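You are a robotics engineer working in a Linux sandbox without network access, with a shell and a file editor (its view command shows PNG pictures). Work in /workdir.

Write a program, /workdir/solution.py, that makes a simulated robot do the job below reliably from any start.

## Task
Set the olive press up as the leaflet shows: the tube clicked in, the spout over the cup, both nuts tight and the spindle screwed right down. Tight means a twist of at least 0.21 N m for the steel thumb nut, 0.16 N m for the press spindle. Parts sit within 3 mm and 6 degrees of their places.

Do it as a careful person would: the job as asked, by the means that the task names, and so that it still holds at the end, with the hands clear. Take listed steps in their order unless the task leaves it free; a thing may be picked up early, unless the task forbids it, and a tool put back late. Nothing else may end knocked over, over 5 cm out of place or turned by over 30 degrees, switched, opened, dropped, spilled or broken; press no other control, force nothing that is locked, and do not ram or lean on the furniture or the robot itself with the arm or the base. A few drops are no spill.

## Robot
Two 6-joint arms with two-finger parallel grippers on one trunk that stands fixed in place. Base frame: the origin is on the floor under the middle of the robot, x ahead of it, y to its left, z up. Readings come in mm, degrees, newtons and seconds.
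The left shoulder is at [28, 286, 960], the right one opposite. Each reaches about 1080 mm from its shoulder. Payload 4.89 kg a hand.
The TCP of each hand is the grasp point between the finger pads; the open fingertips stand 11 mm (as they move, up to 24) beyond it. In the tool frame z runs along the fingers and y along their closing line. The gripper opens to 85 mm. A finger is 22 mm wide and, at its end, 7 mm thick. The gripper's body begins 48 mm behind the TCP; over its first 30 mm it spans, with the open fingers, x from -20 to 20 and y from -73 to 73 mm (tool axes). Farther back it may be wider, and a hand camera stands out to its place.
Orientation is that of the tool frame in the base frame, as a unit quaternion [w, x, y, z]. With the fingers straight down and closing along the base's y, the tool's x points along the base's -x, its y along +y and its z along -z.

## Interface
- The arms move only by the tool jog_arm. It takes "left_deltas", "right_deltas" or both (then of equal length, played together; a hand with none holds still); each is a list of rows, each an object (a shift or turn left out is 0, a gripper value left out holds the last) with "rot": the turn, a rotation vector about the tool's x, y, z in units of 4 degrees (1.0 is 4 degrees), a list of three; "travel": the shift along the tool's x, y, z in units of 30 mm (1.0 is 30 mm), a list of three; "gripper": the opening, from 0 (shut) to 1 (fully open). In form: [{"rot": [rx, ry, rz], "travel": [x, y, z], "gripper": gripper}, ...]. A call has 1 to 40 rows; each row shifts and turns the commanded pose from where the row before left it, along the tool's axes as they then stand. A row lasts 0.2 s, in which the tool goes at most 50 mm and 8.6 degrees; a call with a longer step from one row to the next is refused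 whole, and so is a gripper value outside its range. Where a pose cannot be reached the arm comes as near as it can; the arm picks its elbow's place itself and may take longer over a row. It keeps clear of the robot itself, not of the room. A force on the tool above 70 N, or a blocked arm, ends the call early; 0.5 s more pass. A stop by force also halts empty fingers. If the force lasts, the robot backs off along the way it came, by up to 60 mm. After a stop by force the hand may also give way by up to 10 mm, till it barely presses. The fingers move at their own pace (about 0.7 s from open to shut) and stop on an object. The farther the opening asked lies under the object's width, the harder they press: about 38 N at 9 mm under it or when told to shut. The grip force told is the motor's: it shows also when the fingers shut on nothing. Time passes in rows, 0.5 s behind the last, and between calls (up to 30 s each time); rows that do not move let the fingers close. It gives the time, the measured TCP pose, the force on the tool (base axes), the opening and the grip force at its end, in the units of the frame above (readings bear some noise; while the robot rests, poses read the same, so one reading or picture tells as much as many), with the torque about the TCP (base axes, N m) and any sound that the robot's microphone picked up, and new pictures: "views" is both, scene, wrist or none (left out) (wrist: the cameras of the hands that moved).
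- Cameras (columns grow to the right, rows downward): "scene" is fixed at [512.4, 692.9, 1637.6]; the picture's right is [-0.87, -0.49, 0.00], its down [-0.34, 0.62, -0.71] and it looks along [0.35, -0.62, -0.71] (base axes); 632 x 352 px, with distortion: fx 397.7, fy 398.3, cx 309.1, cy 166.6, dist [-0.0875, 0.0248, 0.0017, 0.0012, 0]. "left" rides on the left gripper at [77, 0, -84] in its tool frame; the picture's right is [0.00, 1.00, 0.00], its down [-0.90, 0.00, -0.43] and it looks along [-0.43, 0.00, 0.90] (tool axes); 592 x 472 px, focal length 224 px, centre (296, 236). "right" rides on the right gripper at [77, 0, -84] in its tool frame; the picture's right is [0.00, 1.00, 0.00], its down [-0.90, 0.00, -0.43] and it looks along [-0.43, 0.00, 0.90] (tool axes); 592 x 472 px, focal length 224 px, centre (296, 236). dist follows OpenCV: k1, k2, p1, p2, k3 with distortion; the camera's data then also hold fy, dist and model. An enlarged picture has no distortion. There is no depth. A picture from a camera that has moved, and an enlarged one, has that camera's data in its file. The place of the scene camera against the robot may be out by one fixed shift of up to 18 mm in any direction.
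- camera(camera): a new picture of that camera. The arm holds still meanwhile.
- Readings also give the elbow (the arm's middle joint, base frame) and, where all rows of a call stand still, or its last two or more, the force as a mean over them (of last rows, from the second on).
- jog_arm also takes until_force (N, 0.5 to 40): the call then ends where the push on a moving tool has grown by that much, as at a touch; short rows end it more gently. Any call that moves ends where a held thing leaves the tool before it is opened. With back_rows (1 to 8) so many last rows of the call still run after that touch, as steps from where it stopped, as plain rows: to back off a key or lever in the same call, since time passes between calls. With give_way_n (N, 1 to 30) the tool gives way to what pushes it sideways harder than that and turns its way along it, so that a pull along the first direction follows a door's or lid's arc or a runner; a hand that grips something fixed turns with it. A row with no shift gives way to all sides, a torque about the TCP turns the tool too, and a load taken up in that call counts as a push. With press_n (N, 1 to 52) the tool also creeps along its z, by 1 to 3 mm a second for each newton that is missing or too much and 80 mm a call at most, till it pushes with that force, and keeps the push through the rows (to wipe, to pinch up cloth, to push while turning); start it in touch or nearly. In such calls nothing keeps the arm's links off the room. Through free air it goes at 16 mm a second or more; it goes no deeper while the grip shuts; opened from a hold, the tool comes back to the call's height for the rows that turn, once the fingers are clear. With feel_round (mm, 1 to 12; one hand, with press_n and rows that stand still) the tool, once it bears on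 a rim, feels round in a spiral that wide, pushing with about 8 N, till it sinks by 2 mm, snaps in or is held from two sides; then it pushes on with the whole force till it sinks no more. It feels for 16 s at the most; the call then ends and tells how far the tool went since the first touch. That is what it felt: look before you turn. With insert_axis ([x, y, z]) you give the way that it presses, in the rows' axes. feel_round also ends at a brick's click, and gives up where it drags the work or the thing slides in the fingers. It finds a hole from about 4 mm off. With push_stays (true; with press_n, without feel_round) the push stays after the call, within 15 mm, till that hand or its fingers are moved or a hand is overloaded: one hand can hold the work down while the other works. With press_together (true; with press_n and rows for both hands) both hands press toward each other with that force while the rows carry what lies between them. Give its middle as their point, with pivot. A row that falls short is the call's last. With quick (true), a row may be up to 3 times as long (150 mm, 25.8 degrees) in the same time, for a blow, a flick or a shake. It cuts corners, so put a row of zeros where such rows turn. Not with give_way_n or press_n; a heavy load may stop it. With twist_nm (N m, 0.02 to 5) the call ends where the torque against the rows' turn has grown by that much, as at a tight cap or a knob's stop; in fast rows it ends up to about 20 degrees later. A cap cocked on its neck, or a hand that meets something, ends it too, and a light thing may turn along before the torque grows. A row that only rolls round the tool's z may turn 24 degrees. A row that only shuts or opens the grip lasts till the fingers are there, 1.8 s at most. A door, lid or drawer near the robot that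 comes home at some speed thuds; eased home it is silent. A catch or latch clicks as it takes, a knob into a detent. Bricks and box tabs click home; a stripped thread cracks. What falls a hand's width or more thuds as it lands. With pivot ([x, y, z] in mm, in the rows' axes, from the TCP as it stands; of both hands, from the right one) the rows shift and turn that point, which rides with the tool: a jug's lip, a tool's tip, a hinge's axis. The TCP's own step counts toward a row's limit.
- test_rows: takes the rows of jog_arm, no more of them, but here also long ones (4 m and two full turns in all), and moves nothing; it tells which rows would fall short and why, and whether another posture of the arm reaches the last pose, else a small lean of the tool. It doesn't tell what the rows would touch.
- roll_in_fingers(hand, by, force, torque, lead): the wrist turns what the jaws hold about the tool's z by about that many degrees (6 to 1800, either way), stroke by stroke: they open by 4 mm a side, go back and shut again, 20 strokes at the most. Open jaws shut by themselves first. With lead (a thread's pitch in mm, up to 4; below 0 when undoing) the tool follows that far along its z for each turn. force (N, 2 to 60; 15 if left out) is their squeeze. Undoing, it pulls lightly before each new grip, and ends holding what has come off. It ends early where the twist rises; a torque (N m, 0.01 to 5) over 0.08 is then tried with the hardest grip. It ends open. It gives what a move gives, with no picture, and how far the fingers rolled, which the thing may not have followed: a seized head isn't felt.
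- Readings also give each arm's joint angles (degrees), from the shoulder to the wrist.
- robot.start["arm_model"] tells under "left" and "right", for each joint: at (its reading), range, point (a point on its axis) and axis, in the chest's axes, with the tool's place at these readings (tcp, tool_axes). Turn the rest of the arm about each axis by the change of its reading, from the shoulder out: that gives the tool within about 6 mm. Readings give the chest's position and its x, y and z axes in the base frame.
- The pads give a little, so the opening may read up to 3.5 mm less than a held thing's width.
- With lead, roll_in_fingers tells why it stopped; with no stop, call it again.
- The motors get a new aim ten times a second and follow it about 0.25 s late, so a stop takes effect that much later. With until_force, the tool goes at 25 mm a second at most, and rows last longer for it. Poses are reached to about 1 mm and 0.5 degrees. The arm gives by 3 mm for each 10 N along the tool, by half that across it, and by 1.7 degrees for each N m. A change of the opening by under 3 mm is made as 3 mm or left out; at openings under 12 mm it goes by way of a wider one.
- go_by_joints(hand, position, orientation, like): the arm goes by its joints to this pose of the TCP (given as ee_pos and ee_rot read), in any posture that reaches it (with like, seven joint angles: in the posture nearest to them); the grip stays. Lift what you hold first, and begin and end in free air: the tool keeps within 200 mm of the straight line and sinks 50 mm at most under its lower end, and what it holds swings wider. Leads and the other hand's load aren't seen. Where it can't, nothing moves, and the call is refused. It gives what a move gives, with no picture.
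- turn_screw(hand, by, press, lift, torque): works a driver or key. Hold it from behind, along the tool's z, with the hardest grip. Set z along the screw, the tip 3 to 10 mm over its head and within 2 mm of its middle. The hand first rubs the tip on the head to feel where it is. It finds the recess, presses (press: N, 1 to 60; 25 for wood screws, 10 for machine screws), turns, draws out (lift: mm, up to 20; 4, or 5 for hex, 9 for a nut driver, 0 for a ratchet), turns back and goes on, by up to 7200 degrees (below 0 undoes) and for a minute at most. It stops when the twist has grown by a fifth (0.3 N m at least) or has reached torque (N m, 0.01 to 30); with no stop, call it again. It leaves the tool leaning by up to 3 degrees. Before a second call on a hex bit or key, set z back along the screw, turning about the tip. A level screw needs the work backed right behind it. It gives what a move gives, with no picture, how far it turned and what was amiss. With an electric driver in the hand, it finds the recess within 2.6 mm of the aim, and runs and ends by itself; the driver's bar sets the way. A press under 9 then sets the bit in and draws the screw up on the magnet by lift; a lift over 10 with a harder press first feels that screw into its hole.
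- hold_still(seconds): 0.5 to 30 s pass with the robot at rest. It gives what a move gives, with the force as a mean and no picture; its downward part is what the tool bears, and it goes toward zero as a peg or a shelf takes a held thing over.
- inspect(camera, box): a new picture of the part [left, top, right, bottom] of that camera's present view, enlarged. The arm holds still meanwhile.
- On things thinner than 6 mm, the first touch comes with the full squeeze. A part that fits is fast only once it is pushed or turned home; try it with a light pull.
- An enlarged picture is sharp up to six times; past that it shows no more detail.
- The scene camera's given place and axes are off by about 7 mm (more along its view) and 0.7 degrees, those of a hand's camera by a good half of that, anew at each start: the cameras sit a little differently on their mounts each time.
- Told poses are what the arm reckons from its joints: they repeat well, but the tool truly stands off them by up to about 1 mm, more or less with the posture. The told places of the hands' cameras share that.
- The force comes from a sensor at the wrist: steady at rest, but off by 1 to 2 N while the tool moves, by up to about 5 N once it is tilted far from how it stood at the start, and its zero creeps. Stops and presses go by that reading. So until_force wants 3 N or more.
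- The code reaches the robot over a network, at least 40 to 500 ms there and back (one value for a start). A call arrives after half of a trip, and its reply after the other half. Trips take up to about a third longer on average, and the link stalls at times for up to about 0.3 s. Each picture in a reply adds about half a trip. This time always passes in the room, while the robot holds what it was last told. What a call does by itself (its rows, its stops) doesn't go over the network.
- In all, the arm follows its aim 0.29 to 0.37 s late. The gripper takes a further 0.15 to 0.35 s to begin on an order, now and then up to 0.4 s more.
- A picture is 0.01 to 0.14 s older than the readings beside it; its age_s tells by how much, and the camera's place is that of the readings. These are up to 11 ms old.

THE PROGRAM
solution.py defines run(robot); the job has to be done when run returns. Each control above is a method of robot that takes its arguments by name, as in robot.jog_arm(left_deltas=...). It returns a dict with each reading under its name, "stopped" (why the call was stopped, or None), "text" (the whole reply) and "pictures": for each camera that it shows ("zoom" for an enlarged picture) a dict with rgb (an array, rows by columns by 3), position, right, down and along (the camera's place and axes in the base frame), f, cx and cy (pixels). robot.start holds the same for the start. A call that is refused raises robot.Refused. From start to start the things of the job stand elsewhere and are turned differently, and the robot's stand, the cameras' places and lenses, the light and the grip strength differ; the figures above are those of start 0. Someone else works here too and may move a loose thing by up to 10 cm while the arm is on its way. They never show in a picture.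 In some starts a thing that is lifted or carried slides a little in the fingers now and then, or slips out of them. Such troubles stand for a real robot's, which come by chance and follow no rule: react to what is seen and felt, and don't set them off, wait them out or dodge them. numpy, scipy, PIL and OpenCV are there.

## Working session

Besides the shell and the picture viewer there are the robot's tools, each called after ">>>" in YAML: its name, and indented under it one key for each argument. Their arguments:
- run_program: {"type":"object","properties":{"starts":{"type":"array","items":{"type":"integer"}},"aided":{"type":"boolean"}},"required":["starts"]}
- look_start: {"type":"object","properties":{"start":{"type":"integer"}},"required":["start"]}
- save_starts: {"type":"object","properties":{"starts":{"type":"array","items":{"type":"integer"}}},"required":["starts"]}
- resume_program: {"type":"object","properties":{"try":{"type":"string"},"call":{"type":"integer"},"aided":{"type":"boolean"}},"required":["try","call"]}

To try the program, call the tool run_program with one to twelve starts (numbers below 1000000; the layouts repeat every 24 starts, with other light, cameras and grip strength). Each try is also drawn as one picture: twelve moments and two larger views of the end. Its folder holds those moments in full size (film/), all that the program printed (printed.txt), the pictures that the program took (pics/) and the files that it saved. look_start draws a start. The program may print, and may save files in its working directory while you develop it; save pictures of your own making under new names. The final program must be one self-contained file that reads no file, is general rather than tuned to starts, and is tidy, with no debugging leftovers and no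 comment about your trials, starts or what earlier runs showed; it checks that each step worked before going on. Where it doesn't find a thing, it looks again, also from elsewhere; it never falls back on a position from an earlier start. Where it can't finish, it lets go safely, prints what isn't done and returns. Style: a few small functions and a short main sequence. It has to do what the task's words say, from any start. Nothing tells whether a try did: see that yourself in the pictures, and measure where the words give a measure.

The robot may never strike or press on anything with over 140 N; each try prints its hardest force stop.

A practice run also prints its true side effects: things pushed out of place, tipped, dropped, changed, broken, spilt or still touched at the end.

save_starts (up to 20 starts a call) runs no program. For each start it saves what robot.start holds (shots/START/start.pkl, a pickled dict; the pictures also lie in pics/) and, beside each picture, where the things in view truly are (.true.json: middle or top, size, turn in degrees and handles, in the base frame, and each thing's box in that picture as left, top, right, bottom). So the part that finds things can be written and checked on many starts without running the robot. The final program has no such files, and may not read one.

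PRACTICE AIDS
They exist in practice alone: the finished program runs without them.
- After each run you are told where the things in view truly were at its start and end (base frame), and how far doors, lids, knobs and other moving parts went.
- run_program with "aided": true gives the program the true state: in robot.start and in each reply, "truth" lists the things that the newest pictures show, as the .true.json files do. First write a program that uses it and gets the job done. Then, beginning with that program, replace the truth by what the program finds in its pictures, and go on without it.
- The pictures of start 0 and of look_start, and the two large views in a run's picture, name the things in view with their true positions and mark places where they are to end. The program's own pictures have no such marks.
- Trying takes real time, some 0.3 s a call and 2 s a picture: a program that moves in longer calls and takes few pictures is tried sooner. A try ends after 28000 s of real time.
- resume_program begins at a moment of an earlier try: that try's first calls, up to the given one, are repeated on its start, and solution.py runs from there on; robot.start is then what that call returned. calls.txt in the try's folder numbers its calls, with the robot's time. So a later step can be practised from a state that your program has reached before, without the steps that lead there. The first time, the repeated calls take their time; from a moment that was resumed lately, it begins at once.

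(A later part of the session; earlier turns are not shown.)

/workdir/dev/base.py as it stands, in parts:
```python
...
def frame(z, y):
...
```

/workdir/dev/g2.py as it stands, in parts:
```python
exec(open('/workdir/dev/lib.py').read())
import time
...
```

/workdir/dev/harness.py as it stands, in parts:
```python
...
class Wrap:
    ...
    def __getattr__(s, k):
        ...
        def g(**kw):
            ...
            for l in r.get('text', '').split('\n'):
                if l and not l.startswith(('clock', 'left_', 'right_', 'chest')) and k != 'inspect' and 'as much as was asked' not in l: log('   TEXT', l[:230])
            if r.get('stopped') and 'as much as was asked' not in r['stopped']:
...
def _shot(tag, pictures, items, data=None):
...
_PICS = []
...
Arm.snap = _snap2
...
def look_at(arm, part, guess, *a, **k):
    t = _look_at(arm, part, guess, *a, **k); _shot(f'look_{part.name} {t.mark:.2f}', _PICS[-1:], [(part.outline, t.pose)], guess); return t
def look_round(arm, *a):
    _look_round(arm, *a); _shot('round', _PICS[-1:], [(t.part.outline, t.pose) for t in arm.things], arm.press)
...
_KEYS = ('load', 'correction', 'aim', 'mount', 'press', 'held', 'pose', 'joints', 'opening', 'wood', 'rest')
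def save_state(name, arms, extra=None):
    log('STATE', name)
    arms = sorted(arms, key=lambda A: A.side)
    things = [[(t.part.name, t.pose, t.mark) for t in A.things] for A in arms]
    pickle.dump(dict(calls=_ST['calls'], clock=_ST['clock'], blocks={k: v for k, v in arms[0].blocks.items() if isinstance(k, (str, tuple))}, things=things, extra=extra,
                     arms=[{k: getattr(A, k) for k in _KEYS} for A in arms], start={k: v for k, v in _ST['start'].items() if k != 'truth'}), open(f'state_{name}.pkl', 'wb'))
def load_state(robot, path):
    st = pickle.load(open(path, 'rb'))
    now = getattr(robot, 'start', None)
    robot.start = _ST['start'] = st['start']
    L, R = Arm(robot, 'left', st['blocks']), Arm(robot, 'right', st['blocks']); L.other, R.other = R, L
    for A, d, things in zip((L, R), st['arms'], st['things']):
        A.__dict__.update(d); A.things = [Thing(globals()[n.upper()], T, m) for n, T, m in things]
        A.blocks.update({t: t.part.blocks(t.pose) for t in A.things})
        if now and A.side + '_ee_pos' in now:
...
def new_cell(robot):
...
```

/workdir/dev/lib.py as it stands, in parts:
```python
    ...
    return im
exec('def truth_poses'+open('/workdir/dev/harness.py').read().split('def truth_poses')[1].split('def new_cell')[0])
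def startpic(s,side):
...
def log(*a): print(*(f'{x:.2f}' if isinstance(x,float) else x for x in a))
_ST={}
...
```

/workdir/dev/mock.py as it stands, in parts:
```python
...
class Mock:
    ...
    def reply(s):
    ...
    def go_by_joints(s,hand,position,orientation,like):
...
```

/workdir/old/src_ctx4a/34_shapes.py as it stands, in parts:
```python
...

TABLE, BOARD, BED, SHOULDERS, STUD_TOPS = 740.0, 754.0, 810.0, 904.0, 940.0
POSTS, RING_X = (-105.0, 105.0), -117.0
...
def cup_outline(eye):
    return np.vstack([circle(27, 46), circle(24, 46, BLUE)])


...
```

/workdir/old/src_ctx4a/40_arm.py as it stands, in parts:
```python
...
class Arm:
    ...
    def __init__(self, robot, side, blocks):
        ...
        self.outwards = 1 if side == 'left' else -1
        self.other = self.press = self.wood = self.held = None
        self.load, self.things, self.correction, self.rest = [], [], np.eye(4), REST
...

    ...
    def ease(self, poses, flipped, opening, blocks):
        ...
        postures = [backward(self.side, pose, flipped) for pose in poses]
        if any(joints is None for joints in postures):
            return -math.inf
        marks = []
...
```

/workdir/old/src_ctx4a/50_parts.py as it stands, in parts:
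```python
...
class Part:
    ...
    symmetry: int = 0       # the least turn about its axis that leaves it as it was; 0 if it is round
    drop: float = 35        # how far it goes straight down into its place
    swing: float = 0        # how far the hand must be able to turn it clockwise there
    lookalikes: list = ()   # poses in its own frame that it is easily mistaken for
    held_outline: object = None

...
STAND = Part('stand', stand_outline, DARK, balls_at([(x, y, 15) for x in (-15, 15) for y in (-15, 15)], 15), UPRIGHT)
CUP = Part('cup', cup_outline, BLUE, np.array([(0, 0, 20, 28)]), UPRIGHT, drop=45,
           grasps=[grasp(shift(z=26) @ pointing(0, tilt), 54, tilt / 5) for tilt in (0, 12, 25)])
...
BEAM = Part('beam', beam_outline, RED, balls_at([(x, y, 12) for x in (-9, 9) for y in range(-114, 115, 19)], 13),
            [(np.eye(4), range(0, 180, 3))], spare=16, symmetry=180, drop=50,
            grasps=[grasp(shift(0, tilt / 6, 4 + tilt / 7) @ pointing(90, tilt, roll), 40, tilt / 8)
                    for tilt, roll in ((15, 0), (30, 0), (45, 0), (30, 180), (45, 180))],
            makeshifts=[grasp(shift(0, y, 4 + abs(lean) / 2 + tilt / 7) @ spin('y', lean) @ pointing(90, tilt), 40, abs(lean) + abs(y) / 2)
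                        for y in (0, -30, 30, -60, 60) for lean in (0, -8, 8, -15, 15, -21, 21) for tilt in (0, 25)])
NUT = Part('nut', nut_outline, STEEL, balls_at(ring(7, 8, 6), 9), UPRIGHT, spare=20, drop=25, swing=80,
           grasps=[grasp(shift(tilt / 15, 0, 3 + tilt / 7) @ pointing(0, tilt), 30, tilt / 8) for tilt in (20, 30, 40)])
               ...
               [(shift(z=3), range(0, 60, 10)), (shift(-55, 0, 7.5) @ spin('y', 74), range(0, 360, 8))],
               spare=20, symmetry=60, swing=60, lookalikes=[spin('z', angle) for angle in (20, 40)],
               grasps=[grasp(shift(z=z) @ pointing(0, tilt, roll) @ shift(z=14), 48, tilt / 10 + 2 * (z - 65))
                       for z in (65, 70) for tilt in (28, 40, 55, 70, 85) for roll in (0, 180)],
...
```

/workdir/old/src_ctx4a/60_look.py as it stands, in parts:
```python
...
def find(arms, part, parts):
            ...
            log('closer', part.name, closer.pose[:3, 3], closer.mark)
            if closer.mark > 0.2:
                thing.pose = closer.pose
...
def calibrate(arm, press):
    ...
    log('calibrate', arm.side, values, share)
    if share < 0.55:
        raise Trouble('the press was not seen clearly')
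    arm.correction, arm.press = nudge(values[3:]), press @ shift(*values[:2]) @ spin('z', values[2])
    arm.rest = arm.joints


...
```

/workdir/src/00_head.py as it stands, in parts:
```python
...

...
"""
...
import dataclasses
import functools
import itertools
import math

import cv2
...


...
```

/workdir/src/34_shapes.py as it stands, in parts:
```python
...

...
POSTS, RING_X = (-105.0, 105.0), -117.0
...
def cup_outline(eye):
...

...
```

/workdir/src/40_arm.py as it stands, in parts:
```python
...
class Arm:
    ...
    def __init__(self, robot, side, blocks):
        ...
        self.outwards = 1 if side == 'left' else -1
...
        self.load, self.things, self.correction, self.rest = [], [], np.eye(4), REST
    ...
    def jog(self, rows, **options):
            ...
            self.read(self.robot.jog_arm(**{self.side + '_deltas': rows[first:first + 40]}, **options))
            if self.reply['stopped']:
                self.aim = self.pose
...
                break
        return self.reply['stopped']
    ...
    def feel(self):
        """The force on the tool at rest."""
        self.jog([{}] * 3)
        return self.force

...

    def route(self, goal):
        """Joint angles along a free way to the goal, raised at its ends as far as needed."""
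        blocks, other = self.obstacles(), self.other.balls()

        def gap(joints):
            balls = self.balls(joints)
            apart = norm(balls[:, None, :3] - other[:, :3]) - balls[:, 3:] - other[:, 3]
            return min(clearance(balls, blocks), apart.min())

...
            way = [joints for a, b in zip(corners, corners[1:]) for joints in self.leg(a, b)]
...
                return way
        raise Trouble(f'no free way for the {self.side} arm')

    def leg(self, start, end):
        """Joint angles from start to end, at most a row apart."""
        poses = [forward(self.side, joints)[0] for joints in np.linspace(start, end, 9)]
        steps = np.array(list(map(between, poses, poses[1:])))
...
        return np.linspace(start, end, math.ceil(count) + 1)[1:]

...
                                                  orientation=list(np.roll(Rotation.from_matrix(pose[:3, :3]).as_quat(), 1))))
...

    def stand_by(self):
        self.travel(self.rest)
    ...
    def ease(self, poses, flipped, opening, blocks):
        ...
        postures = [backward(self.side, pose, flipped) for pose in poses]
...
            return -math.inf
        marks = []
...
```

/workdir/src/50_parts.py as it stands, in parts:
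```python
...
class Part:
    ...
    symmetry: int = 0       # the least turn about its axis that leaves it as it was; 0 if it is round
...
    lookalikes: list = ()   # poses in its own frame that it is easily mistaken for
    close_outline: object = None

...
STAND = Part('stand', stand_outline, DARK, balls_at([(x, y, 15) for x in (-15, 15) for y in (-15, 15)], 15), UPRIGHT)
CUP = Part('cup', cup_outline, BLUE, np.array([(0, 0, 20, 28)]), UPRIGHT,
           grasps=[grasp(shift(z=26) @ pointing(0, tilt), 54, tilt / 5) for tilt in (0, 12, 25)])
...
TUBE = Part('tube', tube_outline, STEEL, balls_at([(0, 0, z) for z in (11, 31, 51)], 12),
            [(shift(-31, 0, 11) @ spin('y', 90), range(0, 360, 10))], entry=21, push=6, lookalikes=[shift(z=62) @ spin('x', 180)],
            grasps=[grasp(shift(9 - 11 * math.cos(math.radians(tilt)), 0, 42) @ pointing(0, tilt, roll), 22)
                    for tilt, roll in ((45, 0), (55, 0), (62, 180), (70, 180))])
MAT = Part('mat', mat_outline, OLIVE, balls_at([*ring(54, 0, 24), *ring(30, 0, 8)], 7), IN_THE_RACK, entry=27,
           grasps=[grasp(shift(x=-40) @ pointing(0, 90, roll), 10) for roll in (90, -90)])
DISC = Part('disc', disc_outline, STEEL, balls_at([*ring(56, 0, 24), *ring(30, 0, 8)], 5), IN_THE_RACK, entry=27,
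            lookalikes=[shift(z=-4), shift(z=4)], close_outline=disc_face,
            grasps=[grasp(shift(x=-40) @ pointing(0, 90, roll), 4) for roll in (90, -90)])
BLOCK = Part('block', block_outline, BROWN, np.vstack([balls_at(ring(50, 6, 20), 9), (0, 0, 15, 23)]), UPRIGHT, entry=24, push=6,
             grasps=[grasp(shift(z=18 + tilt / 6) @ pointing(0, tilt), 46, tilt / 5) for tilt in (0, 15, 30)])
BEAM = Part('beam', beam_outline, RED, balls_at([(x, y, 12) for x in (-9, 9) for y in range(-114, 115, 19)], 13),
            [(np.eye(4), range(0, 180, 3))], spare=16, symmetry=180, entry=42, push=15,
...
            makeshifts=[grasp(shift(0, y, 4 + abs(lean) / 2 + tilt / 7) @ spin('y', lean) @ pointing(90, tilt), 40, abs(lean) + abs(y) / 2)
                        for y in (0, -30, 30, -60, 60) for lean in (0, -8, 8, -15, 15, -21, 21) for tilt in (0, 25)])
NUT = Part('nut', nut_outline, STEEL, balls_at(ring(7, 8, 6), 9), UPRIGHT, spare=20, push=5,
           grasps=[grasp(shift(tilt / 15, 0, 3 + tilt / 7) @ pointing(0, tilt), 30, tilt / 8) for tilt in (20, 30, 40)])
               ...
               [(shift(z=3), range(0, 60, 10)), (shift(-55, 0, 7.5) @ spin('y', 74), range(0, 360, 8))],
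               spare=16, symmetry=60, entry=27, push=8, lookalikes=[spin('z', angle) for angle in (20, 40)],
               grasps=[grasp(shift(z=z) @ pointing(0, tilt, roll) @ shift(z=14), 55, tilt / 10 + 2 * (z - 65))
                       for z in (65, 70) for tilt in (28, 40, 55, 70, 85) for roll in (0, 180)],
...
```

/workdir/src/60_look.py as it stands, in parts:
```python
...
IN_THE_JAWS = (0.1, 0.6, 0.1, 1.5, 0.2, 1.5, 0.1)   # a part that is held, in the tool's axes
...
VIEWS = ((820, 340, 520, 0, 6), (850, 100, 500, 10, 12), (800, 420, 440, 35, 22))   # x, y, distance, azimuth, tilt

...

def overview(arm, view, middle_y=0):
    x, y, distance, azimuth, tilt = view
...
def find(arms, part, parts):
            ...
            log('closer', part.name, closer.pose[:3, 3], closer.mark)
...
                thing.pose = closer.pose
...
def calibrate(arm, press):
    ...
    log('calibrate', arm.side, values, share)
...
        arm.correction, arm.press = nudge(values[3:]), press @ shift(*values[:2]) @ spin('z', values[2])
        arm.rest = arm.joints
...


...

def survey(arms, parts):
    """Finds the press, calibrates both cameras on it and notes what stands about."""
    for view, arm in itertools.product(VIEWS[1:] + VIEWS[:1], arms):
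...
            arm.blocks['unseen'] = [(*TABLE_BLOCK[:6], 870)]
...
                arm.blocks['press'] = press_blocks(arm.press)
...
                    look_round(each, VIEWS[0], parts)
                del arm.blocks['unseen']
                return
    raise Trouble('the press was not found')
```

View /tmp/o.jpg

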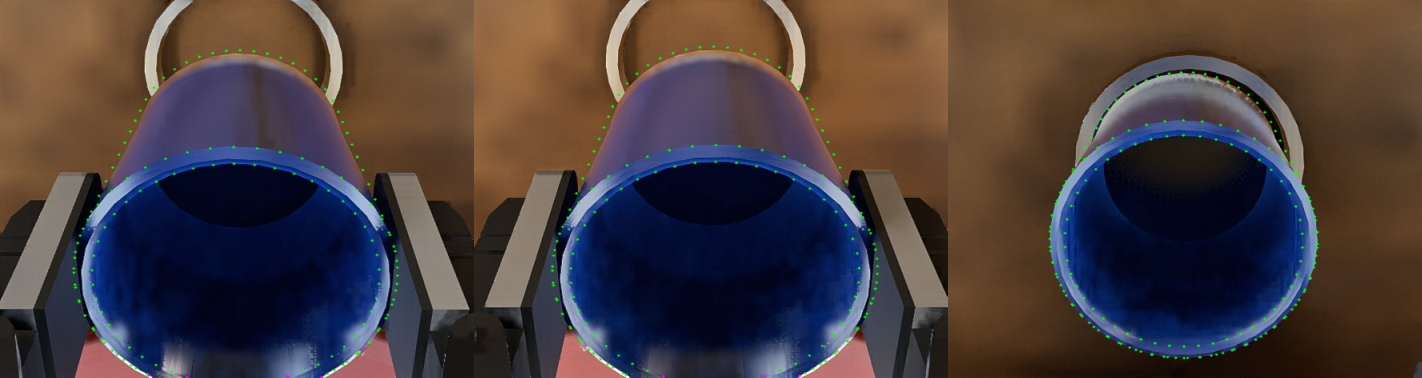

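```bash
cd /workdir && mkdir -p old && cp -r src old/src_ctx4a && python3 - <<'E'
import re
def sub(f,a,b,n=1):
    s=open(f).read(); assert a in s,(f,a); open(f,'w').write(s.replace(a,b) if n==0 else s.replace(a,b,n))
sub('src/34_shapes.py',"return np.vstack([circle(27, 46), circle(24, 46, BLUE)])","return np.vstack([circle(26.5, 46), circle(24, 46, BLUE), silhouette(eye, lathe((20.5, 0), (22, 2), (26.5, 46)), BLUE)])")
sub('src/34_shapes.py',"TABLE, BOARD, BED, SHOULDERS, STUD_TOPS = 740.0, 754.0, 810.0, 904.0, 940.0","TABLE, BOARD, BED, PAN_FLOOR, SHOULDERS, BEAM_TOP, STUD_TOPS = 740.0, 754.0, 810.0, 814.0, 904.0, 928.0, 940.0")
# ---- arm
f='src/40_arm.py'; s=open(f).read()
a=s.index('    def route('); b=s.index('    def stand_by(')
s=s[:a]+'''    def raised(self, joints):
        """Postures above this one, each with how much higher it is; straight above it as far as the arm reaches."""
        tool = forward(self.side, joints)[0]
        straight = [(rise, backward(self.side, shift(z=rise) @ tool, joints[4] < 0)) for rise in (40, 80, 130, 200)]
        swung = [(15 * angle, joints - angle * np.array([0, 1, 0, 1, 0, 0])) for angle in (0, 7, 15, 25, 40)]
        return [(rise, posture) for rise, posture in straight + swung if posture is not None and abs(posture - joints).max() < 90]

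    def route(self, goal):
        """Joint angles along a free way to the goal, raised at its ends as far as needed."""
        blocks, other = self.obstacles(), self.other.balls()

        def gap(joints):
            balls = self.balls(joints)
            apart = norm(balls[:, None, :3] - other[:, :3]) - balls[:, 3:] - other[:, 3]
            return min(clearance(balls, blocks), apart.min())

        tightest = min(gap(self.joints), gap(goal))
        pairs = sorted(itertools.product(self.raised(self.joints), self.raised(goal)), key=lambda pair: pair[0][0] + pair[1][0])
        for margin, ((_, first), (_, last)) in itertools.product((20, 10, 4), pairs):
            corners = [self.joints, first, last, goal]
            way = [joints for a, b in zip(corners, corners[1:]) for joints in self.leg(a, b)]
            if all(gap(joints) > min(margin, tightest - 2) for joints in way):
                return way
        raise Trouble(f'no free way for the {self.side} arm')

    def leg(self, start, end):
        """Joint angles from start to end, at most a row apart."""
        poses = [forward(self.side, joints)[0] for joints in np.linspace(start, end, 9)]
        steps = np.array(list(map(between, poses, poses[1:])))
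        count = 8 * max(norm(steps[:, :3]).max() / (20 if self.load else 38), norm(steps[:, 3:]).max() / 7.5)
        return np.linspace(start, end, math.ceil(count) + 1)[1:]

    def flip(self, flipped):
        """Turns the wrist over, where there is room for it."""
        for aside in np.outer((0, -7, 7, -14, -21), (1, 0, 0, 0, 0, 0)):
            self.travel(FLIP_POSTURES[not flipped] + aside)
            goal = FLIP_POSTURES[flipped] + aside
            pose = forward(self.side, goal)[0]
            with contextlib.suppress(self.robot.Refused):
                self.read(self.robot.go_by_joints(hand=self.side, position=list(pose[:3, 3]), like=list(np.insert(goal, 2, 0)),
                                                  orientation=list(np.roll(Rotation.from_matrix(pose[:3, :3]).as_quat(), 1))))
                self.aim = self.pose
            if flipped == (self.joints[4] < 0):
                return
        raise Trouble(f'the {self.side} wrist could not be turned over')

    def travel(self, goal):
        """Goes to these joint angles through free air."""
        if (goal[4] < 0) != (self.joints[4] < 0):
            self.flip(bool(goal[4] < 0))
        if norm(between(self.aim, self.pose)[:3]) > 1.5 or norm(between(self.aim, self.pose)[3:]) > 0.8:
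            log('aim off', between(self.aim, self.pose))
            self.aim = self.pose
        if abs(goal - self.joints).max() > 0.5:
            self.move(*(forward(self.side, joints)[0] for joints in self.route(goal)), step=45)

'''+s[b:]
s=s.replace("        if any(joints is None for joints in postures):\n","        if any(joints is None for joints in postures) or np.ptp(postures, axis=0).max() > 180:\n")
s=s.replace("self.other = self.press = self.wood = self.held = None","self.other = self.press = self.wood = None\n        self.held = self.origin = None          # the held part's pose in the tool's axes, and where it was taken")
s=s.replace("""            if self.reply['stopped']:
                self.aim = self.pose
""","""            if self.reply['stopped']:
                self.aim = self.pose
                if 'left the tool' in self.reply['stopped']:
                    self.load, self.held = [], None
""")
s=s.replace("        self.jog([{}] * 3)\n","        self.jog([{}] * 3)\n")
open(f,'w').write(s)
sub('src/00_head.py',"import dataclasses","import contextlib\nimport dataclasses")
# ---- parts
f='src/50_parts.py'
sub(f,"    drop: float = 35        # how far it goes straight down into its place\n    swing: float = 0        # how far the hand must be able to turn it clockwise there\n","    entry: float = 12       # from how far above its place it has to go straight down\n    push: float = 4         # the force with which it is felt to be down\n")
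sub(f,"UPRIGHT, drop=45,","UPRIGHT,")
sub(f,"spare=16, symmetry=180, drop=50,\n            grasps=[grasp(shift(0, tilt / 6, 4 + tilt / 7) @ pointing(90, tilt, roll), 40, tilt / 8)\n                    for tilt, roll in ((15, 0), (30, 0), (45, 0), (30, 180), (45, 180))],",
 "spare=16, symmetry=180, entry=42, push=15,\n            grasps=[grasp(shift(0, tilt / 6 - y, 4 + tilt / 7) @ pointing(90, tilt, roll), 40, tilt / 8 + y / 2)\n                    for y in (0, 30) for tilt, roll in ((15, 0), (30, 0), (45, 0), (30, 180), (45, 180), (55, 180))],")
sub(f,"spare=20, drop=25, swing=80,","spare=20, push=5,")
sub(f,"spare=20, symmetry=60, swing=60,","spare=16, symmetry=60, entry=27, push=8,")
sub(f,"@ shift(z=14), 48,","@ shift(z=14), 55,")
sub(f,"lookalikes=[shift(z=62) @ spin('x', 180)],","entry=21, push=6, lookalikes=[shift(z=62) @ spin('x', 180)],")
sub(f,"(0, 0, 15, 23)]), UPRIGHT,","(0, 0, 15, 23)]), UPRIGHT, entry=24, push=6,")
sub(f,"7), IN_THE_RACK,\n","7), IN_THE_RACK, entry=27,\n")
sub(f,"5), IN_THE_RACK,\n","5), IN_THE_RACK, entry=27,\n")
# ---- look
f='src/60_look.py'
sub(f,"VIEWS = (","IN_THE_PRESS = (0.1, 0.1, 0.3, 1, 1, 0.1, 0.05)     # a part that has been fitted, in the base's axes\nVIEWS = (")
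sub(f,"if closer.mark > 0.2:","if closer.mark > 0.25:")
sub(f,"def overview(",'''def look_with_both(arm, part, guesses, axes, stiffness):
    """The part as both hands' cameras see it near one of the guesses, by this arm's reckoning."""
    middle, radius = part.bounds(guesses[0])
    pictures = [each.snap(middle, radius + 12) for each in (arm, arm.other)]
    pictures[1].camera = arm.press @ inverse(arm.other.press) @ pictures[1].camera
    outline, reaches = part.close_outline or part.outline, (radius / 8 + 4, 5, 3, 2, 1, 1)
    pose, share = max((refine(outline, pictures, guess, axes, stiffness, reaches) for guess in guesses), key=lambda fitted: fitted[1])
    return Thing(part, part.aligned(pose, guesses[0]), share)


def look_in_press(arm, part, seat):
    """The part as it is seen at its seat, with both hands out of the way."""
    for each in (arm, arm.other):
        each.stand_by()
    arm.feel()
    goal = arm.press @ seat
    return look_with_both(arm, part, [goal @ other for other in (np.eye(4), *part.lookalikes)], shift(*part.bounds(goal)[0]), IN_THE_PRESS)


def overview(''')
sub('src/50_parts.py',"held_outline","close_outline",0)
s=open(f).read(); a=s.index('def survey(')
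s=s[:a]+'''def survey(arms, parts):
    """Finds the press, calibrates both cameras on it and notes what stands about."""
    for view, arm in itertools.product(VIEWS[1:] + VIEWS[:1], arms):
        for guess in search(overview(arm, view), BED_PLATE, TABLE_TOP, 1):
            log('press', guess[:2, 3], bearing(guess[:, 0]))
            arm.blocks['press'] = press_blocks(guess)
            arm.blocks['unseen'] = [(*TABLE_BLOCK[:6], 870)]
            if calibrate(arm, guess) and calibrate(arm.other, arm.press):
                arm.blocks['press'] = press_blocks(arm.press)
                for each in (arm.other, arm):
                    look_round(each, VIEWS[0], parts)
                del arm.blocks['unseen']
                return
    raise Trouble('the press was not found')


'''
s=s.replace("""    if share < 0.55:
        raise Trouble('the press was not seen clearly')
    arm.correction, arm.press = nudge(values[3:]), press @ shift(*values[:2]) @ spin('z', values[2])
    arm.rest = arm.joints
""","""    if share > 0.55:
        arm.correction, arm.press = nudge(values[3:]), press @ shift(*values[:2]) @ spin('z', values[2])
        arm.rest = arm.joints
    return share > 0.55
""")
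open(f,'w').write(s)
E
cat > src/70_handle.py <<'E'
# ---------------------------------------------------------------- taking and placing

BACK = shift(z=-70)                             # from a grasp to the pose before it
HOVER = 20                                      # how far over its entry a part is carried


@dataclasses.dataclass
class Plan:
    ease: float
    grasp: Grasp
    flipped: bool           # whether the wrist is turned over
    here: np.ndarray        # the part's pose when it is taken
    goal: np.ndarray        # and when it is let go


def plan_grasp(arm, thing, goals, grasps):
    """The best way to take a thing to one of the goals, or None."""
    part, blocks = thing.part, arm.obstacles(thing, 'table')

    def best(poses, opening, rise):
        tools = [pose @ way.hold for pose in poses]
        marks = [arm.ease((tool, tool @ BACK, shift(z=rise) @ tool), flipped, opening, blocks) for tool in tools]
        return max(marks), poses[np.argmax(marks)]

    plans = []
    for way, flipped in itertools.product(grasps, (False, True)):
        taking, here = best(part.turned(thing.pose), way.width + part.spare, 45)
        if taking > -math.inf:
            placing, goal = best(goals, way.width + 8, part.entry + HOVER)
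            plans.append(Plan(taking + placing - way.cost - 10 * flipped, way, flipped, here, goal))
    return max((plan for plan in plans if plan.ease > -math.inf), key=lambda plan: plan.ease, default=None)


def plan_shift(arm, thing, goals):
    """A way to shift a thing to a free spot of the table from which it can be taken to one of the goals, or None."""
    part, blocks = thing.part, arm.obstacles(thing, 'table')
    for rest, _ in part.rests[::-1] if part.makeshifts else ():
        for x, y, yaw in itertools.product((800, 730), (400, 320, 480), (0, 45, -45, 90, -90, 135, -135, 180)):
            spot = shift(x, arm.outwards * y, TABLE) @ spin('z', yaw) @ rest
            if clearance(carry_balls(spot, part.balls), blocks) > 40:
                plan = plan_grasp(arm, thing, part.turned(spot), [*part.grasps, *part.makeshifts])
                if plan and plan_grasp(arm, dataclasses.replace(thing, pose=spot), goals, part.grasps):
                    return plan
    return None


def reach(arm, tool, part):
    """Goes forward, with care, to a pose in which the open fingers stand about a part."""
    arm.settle(tool @ shift(z=-50))
    if arm.follow(tool, step=5, until_force=6):
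        raise Trouble(f'the fingers met something at the {part.name}')


def close_on(arm, way, part):
    arm.grip(way.width - 12)
    if not -4 < arm.opening - way.width < 6:
        raise Trouble(f'the fingers missed the {part.name}')


def take(arm, thing, plan):
    """Grips the thing and lifts it; the arm then knows it as its load."""
    part = thing.part
    arm.grip(plan.grasp.width + part.spare)
    arm.go(plan.here @ plan.grasp.hold @ BACK, plan.flipped)
    arm.feel()
    seen = look_at(arm, part, plan.here, [other for other in part.lookalikes if other[2, 2] > 0])
    log('seen', part.name, between(plan.here, seen.pose), seen.mark)
    if seen.mark < 0.15 or norm(between(plan.here, seen.pose)[:3]) > 15:
        raise Trouble(f'the {part.name} is no longer where it was')
    tool = seen.pose @ plan.grasp.hold
    reach(arm, tool, part)
    close_on(arm, plan.grasp, part)
    log('grip', part.name, arm.opening, arm.force)
    arm.blocks.pop(thing, None)
    arm.origin = seen.pose
    carry_as(arm, part, seen.pose)
    arm.move(shift(z=45) @ tool, step=12)


def carry_as(arm, part, pose):
    arm.held = inverse(arm.pose) @ pose
    arm.load = [carry_balls(arm.held, part.balls)]


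def check_hold(arm, part):
    """Measures how the part sits in the fingers."""
    arm.feel()
    guess, pads = arm.pose @ arm.held, arm.pose @ shift(z=15)
    guesses = [guess, *(guess @ other for other in part.lookalikes),
               *(pads @ spin('y', angle) @ inverse(pads) @ guess for angle in (-9, 9))]
    seen = look_with_both(arm, part, guesses, pads, IN_THE_JAWS)
    log('hold', part.name, between(pads, seen.pose @ inverse(guess) @ pads), seen.mark)
    if seen.mark < 0.3:
        raise Trouble(f'the {part.name} has shifted in the fingers')
    carry_as(arm, part, seen.pose)


def lower(arm, part, goal, beyond=8):
    """Takes the held part down to a touch, giving way to the side where it binds; returns its height over the goal."""
    tool = goal @ inverse(arm.held)
    arm.settle(shift(z=part.entry) @ tool)
    free, aside = arm.feel(), np.zeros(2)
    for height in np.arange(part.entry - 3, -beyond - 1, -3):
        if arm.follow(*[shift(*aside, height) @ tool] * 3):
            raise Trouble(f'the {part.name} could not be lowered ({arm.reply["stopped"]})')
        push = arm.force - free
        log('   down', height, arm.pose[:3, 3] - tool[:3, 3], push)
        if push[2] > part.push:
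            arm.move(shift(*aside, max(height, arm.pose[2, 3] - tool[2, 3] - 1)) @ tool)
            break
        aside = np.clip(aside + push[:2] / 6, -3, 3)
    log('lower', arm.pose[:3, 3] - tool[:3, 3], push, aside)
    return arm.pose[2, 3] - tool[2, 3]


def release(arm, by=12):
    arm.grip(arm.opening + by)
    arm.load, arm.held = [], None
    arm.move(arm.aim @ BACK, step=10)


def go_over(arm, part, goal):
    """Carries the held part to above a goal."""
    arm.go(shift(z=part.entry + HOVER) @ goal @ inverse(arm.held), arm.joints[4] < 0)


def set_aside(arm, part, spot):
    go_over(arm, part, spot)
    lower(arm, part, spot, beyond=15)
    release(arm)


def bring(arms, part, loose, seat, found=None):
    """Fetches the part to above its seat, which is given in the press's frame; returns the arm and the part's goal."""
    for _ in range(3):
        arm, thing = found or find(arms, part, loose)
        goals, found = part.turned(arm.press @ seat), None
        direct = plan_grasp(arm, thing, goals, part.grasps)
        plan = direct or plan_shift(arm, thing, goals)
        if not plan:
            break
        log('plan', part.name, bool(direct), plan.ease, *(backward(arm.side, T @ plan.grasp.hold, plan.flipped).round() for T in (plan.here, plan.goal)))
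        take(arm, thing, plan)
        if direct:
            go_over(arm, part, plan.goal)
            return arm, plan.goal
        set_aside(arm, part, plan.goal)
    raise Trouble(f'no way to take the {part.name}')


def fit_in(arm, part, goal, beyond):
    """Lowers the held part into its place, trying to the sides where it will not go in, and lets go."""
    blocks = arm.obstacles('table')
    for x, y in ((0, 0), (0, 0), (1.5, 0), (-1.5, 0), (0, 1.5), (0, -1.5)):
        check_hold(arm, part)
        tool = goal @ inverse(arm.held)
        if arm.ease((tool, shift(z=part.entry) @ tool), arm.joints[4] < 0, arm.opening, blocks - (0, 0, 0, 0, 0, 0, 3)) == -math.inf:
            break
        if lower(arm, part, shift(x, y) @ goal, beyond) < 2.2:
            return release(arm, 8 if part.rests is IN_THE_RACK else 12)
        arm.move(shift(z=part.entry + HOVER / 2) @ tool, step=8)
    raise Trouble(f'the {part.name} would not go into its place')


def back_off(arm, part):
    """After a mishap: puts back what the hand still holds, or draws the empty hand away."""
    if arm.held is not None:
        arm.follow(shift(z=30) @ arm.aim, step=8)
        with contextlib.suppress(Trouble):
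            set_aside(arm, part, arm.origin)
    if arm.held is None and clearance(arm.balls(), arm.obstacles()) < 70:
        arm.grip(arm.opening + 20)
        arm.follow(arm.aim @ BACK, step=10)


E
cat > src/80_steps.py <<'E'
# ---------------------------------------------------------------- the steps

ATTEMPTS = 6
TUBE_TOP = 878.0
LOWEST_RELEASE, FINGER_ROOM = 860.0, 25.0       # for a level layer with a finger under it: over the pan's rim, over the stack
PAN_SEAT = shift(0.8, 0.9, BED)                 # the layers settle towards the hand that lets them go, so it leans the other way


@dataclasses.dataclass
class Thread:
    length: float           # from its first bite to tight
    pitch: float
    torque: float           # N m
    grasps: list


NUT_THREAD = Thread(7.5, 1.25, 0.33, NUT.grasps)
SPINDLE_THREAD = Thread(12.5, 3.0, 0.28, [grasp(shift(z=65) @ pointing(0, tilt) @ shift(z=12), 55, tilt / 8) for tilt in (20, 30, 40)])


def sits(thing, goal):
    miss = between(goal, thing.pose)
    log('sits', thing.part.name, miss, thing.mark, truth(thing.part.name, z=goal[2, 3]))
    return True


def put(arms, loose, part, seat, release_at=None):
    """Gets a part from the table into its seat; returns the arm that did so and the part's pose in the press's frame."""
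    arm = found = None
    for _ in range(ATTEMPTS):
        try:
            arm, goal = bring(arms, part, loose, seat if release_at is None else release_at, found)
            fit_in(arm, part, goal, 8 if release_at is None else 0)
        except Trouble as trouble:
            print(f'Trying again: {trouble}.')
            log('TROUBLE', trouble, truth(part.name))
            for each in arms:
                back_off(each, part)
            continue
        thing = look_in_press(arm, part, seat)
        if sits(thing, arm.press @ seat):
            loose.remove(part)
            arm.blocks[part.name, len(loose)] = part.blocks(arm.press @ seat)
            save_state(f'{13 - len(loose)}{part.name}', arms, [p.name for p in loose])
            return arm, inverse(arm.press) @ thing.pose
        found = (arm, thing) if thing.mark > 0.4 else None
    raise Trouble(f'the {part.name} is not in its place')


def click_tube(arm, axis):
    """Presses on the tube's top with the edge of the shut fingers until it clicks."""
    top, blocks = arm.press @ axis @ shift(z=TUBE_TOP), np.array(arm.blocks['press'], float)
    tools = [(tilt, top @ pointing(azimuth, tilt) @ shift(-11, 0, -tip_length(0))) for azimuth in range(-60, 61, 15) for tilt in (15, 25, 35)]
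    _, tool = max(tools, key=lambda entry: arm.ease((entry[1], shift(z=30) @ entry[1]), False, 0, blocks) - entry[0] / 5)
    arm.sounds = ''
    arm.grip(0)
    arm.go(shift(z=30) @ tool)
    arm.settle(shift(z=8) @ tool)
    free = arm.feel()
    for depth in range(0, 52, 4):
        arm.follow(shift(z=-depth) @ tool)
        if 'snap' in arm.sounds or arm.force[2] - free[2] > 58:
            break
    log('click', depth, arm.force - free, arm.pose[:3, 3] - tool[:3, 3], tool[:3, 2])
    arm.move(shift(z=30) @ tool, step=10)
    if 'snap' not in arm.sounds:
        raise Trouble('the tube did not click')


def stack_layers(arms, loose, axis):
    """Threads mats and disc on the tube; returns the height of the stack's top."""
    top = PAN_FLOOR
    for part in (MAT, MAT, DISC, MAT, MAT):
        thickness = part.grasps[0].width
        put(arms, loose, part, axis @ shift(z=top + thickness / 2), axis @ shift(z=max(LOWEST_RELEASE, top + FINGER_ROOM)))
        top += thickness
    return top


def plan_strokes(arms, seat, thread):
    """The arm, the grasp, the part's pose at the start of a stroke and the stroke's angle that suit best."""
    plans = []
    for arm, way, swing, azimuth in itertools.product(arms, thread.grasps, (60, 90, 120), range(-30, 121, 15)):
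        start, blocks = arm.press @ seat @ spin('z', azimuth), arm.obstacles('table')
        tools = [start @ shift(z=height) @ spin('z', -angle) @ way.hold
                 for angle in range(0, swing + 1, 30) for height in (1.5, thread.length + 25)]
        plans.append((arm.ease(tools, False, way.width + 12, blocks) + swing / 6 - way.cost, arm, way, start, swing))
    ease, *plan = max(plans, key=lambda plan: plan[0])
    log('strokes', ease, plan[0].side, plan[1].cost * 8, bearing(plan[2][:, 0]), plan[3])
    if ease == -math.inf:
        raise Trouble('no room to turn')
    return plan


def twist(arm, axis):
    """The torque with which the tool turns a thing clockwise about an upright axis."""
    return arm.moment[2] + np.cross((arm.pose - axis)[:3, 3] / 1000, arm.force)[2]


def stroke(arm, part, thread, way, start, swing, gently):
    """Grips, turns clockwise, lets go and swings back; returns the angle, whether it met a stop and the last torque."""
    def helix(angles, sink=0):
        return [start @ shift(z=-sink - thread.pitch * angle / 360) @ spin('z', -angle) @ way.hold for angle in angles]

    free = twist(arm, start)
    close_on(arm, way, part)
    if gently:
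        for tool in helix(range(2, 60, 2)):
            arm.follow(tool)
            log('    step', twist(arm, start) - free)
            if twist(arm, start) - free > thread.torque + 0.03:
                break
        stopped = twist(arm, start) - free > thread.torque / 2
    else:
        stopped = arm.follow(*helix(np.arange(6, swing + 1, 6), 1), twist_nm=0.15)
    angle, torque = -bearing((inverse(start) @ arm.pose @ inverse(way.hold))[:, 0]), twist(arm, start)
    arm.grip(way.width + 12)
    torque -= twist(arm, start)
    arm.move(*helix(np.linspace(angle, 0, math.ceil(abs(angle) / 6.9) + 2), thread.pitch * angle / 720))
    return angle, bool(stopped), torque


def screw_down(arms, loose, part, seat, thread):
    """Sets a nut or the spindle on its thread and turns it down until it is tight."""
    arm, _ = put(arms, loose, part, shift(z=thread.length) @ seat)
    del arm.blocks[part.name, len(loose)]
    arm, way, start, swing = plan_strokes(arms, seat, thread)
    height, stopped = thread.length, False
    arm.blocks[part.name, len(loose)] = part.blocks(start @ shift(z=height))
    arm.grip(way.width + 12)
    arm.go(start @ shift(z=height) @ way.hold @ BACK)
    reach(arm, start @ shift(z=height) @ way.hold, part)
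    for _ in range(80):
        angle, stopped, torque = stroke(arm, part, thread, way, start @ shift(z=height), swing, stopped)
        height -= thread.pitch * angle / 360
        log('stroke', angle, stopped, torque, height, arm.force, truth(part.name, 'block', z=860))
        if torque > thread.torque or height < -6:
            break
    arm.move(arm.aim @ BACK, step=10)
    arm.blocks[part.name, len(loose)] = part.blocks(start)
    if torque < thread.torque or not sits(look_in_press(arm, part, seat), arm.press @ seat):
        raise Trouble(f'the {part.name} is not tight')


def set_up(arms):
    loose = [CUP, PAN, TUBE, MAT, MAT, DISC, MAT, MAT, BLOCK, BEAM, NUT, NUT, SPINDLE]
    survey(arms, loose)
    save_state('0cal', arms, [p.name for p in loose])
    put(arms, loose, CUP, shift(RING_X, 0, BOARD))
    _, pan = put(arms, loose, PAN, PAN_SEAT)
    axis = shift(*pan[:2, 3])
    arm, _ = put(arms, loose, TUBE, axis @ shift(z=PAN_FLOOR + 2))
    click_tube(arm, axis)
    pan = look_in_press(arm, PAN, PAN_SEAT)
    sits(pan, arm.press @ PAN_SEAT)
    axis = shift(*(inverse(arm.press) @ pan.pose)[:2, 3])
    top = stack_layers(arms, loose, axis)
    put(arms, loose, BLOCK, axis @ shift(z=top))
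    put(arms, loose, BEAM, shift(z=SHOULDERS))
    for y in POSTS:
        screw_down(arms, loose, NUT, shift(0, y, BEAM_TOP), NUT_THREAD)
    screw_down(arms, loose, SPINDLE, shift(z=top + 36), SPINDLE_THREAD)


E
python3 - <<'E'
s=open('/workdir/dev/harness.py').read()
a=s.index('_look_at, _look_round'); b=s.index('_KEYS')
s=s[:a]+'''_look_at, _look_round, _both = look_at, look_round, look_with_both
def look_at(arm, part, guess, *a, **k):
    t = _look_at(arm, part, guess, *a, **k); _shot(f'look_{part.name} {t.mark:.2f}', _PICS[-1:], [(part.outline, t.pose)], guess); return t
def look_round(arm, *a):
    _look_round(arm, *a); _shot('round', _PICS[-1:], [(t.part.outline, t.pose) for t in arm.things], arm.press)
def look_with_both(arm, part, guesses, axes, stiffness):
    t = _both(arm, part, guesses, axes, stiffness)
    _shot(f"{'hold' if stiffness is IN_THE_JAWS else 'seat'}_{part.name} {t.mark:.2f}", _PICS[-2:], [(part.close_outline or part.outline, t.pose)], (guesses, axes, arm.press, _ST['truth'])); return t
def truth(*names, z=None):
    return sorted({(*map(int, t['centre']), int(t['yaw']), t['tilt']) for t in _ST['truth'] or [] if t['name'].split()[-1] in names and t['name'] != 'spindle block' and (z is None or -6 < t['centre'][2] - z < 120)})
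'''+s[b:]
s=s.replace("if isinstance(k, str)}","if isinstance(k, (str, tuple))}")
s=s.replace("if l and not l.startswith(('clock', 'left', 'right', 'chest'))","if l and not l.startswith(('clock', 'left_', 'right_', 'chest'))")
open('/workdir/dev/harness.py','w').write(s)
s=open('/workdir/dev/lib.py').read()
open('/workdir/dev/lib.py','w').write(s)
E
cat > dev/full.py <<'E'
def run(robot):
    import traceback
    robot = Wrap(robot)
    L, R = new_cell(robot)
    try: set_up((R, L)); log('DONE')
    except Exception: log('FAILED', traceback.format_exc()[-900:])
E
sed -i 's/p\.seat/p.goal/g' dev/g2.py; ./mk.sh dev/harness.py dev/full.py; python3 - <<'E'
import pickle
print(pickle.load(open('/workdir/shots/0/start.pkl','rb'))['text'][:700])
E
```

```text
clock: 0.0
left_ee_pos: [534.7, 167.5, 1170.3]
left_ee_rot: [0.0, 0.001, 1.0, -0.001]
left_force: [0.0, 0.0, 0.0]
left_moment: [0.0, 0.0, 0.0]
left_opening: 85.2
left_grasp_force: 0.0
left_joint angles: [13.6, 4.0, 0.0, 81.8, 85.9, 90.0, 13.5]
left_elbow: [87.0, 406.2, 1384.1]
right_ee_pos: [531.1, -272.0, 1137.0]
right_ee_rot: [0.0, 0.0, 1.0, -0.002]
right_force: [0.0, 0.0, 0.0]
right_moment: [0.0, 0.0, 0.0]
right_opening: 85.2
right_grasp_force: 0.0
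right_joint angles: [1.8, -2.2, 0.0, 93.1, 90.9, 90.2, 1.8]
right_elbow: [42.8, -413.9, 1385.0]
chest position: [-0.2, -0.1, 960.0]
chest axes: [[1.0, 0.0, 0.0], [0.0, 1.0, 0.0], [0.0, 0.0, 1.0]]
```

```bash
cd /workdir && ls && wc -l src/*.py dev/*.py solution.py && cat mk.sh
```

```text
__pycache__
dev
log.txt
mk.sh
old
pics
runs
shots
solution.py
src
start0
tab.py
tab.txt
    21 src/00_head.py
    61 src/10_pose.py
    79 src/20_kin.py
    37 src/30_pic.py
   111 src/32_fit.py
    88 src/34_shapes.py
    74 src/36_find.py
   185 src/40_arm.py
    91 src/50_parts.py
   174 src/60_look.py
   175 src/70_handle.py
   164 src/80_steps.py
    98 dev/base.py
    36 dev/c1.py
    13 dev/c2.py
    25 dev/common.py
    40 dev/e1.py
    17 dev/f1.py
    30 dev/f2.py
    14 dev/f3.py
    43 dev/f4.py
     6 dev/full.py
    17 dev/g1.py
    23 dev/g2.py
    15 dev/g3.py
    14 dev/g4.py
    17 dev/g5.py
    89 dev/harness.py
    25 dev/lib.py
    38 dev/mock.py
    13 dev/mont.py
     9 dev/p1.py
    26 dev/s1.py
    34 dev/s2.py
    12 dev/s3.py
     8 dev/s4.py
    18 dev/t1.py
    18 dev/t10.py
    18 dev/t2.py
    30 dev/t3.py
    17 dev/t4.py
    25 dev/t5.py
    34 dev/t6.py
    18 dev/t7.py
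    42 dev/t8.py
    35 dev/t9.py
  1355 solution.py
  3532 total
#!/bin/bash
cd /workdir; cat src/*.py "$@" > solution.py; python3 -m py_compile solution.py
```

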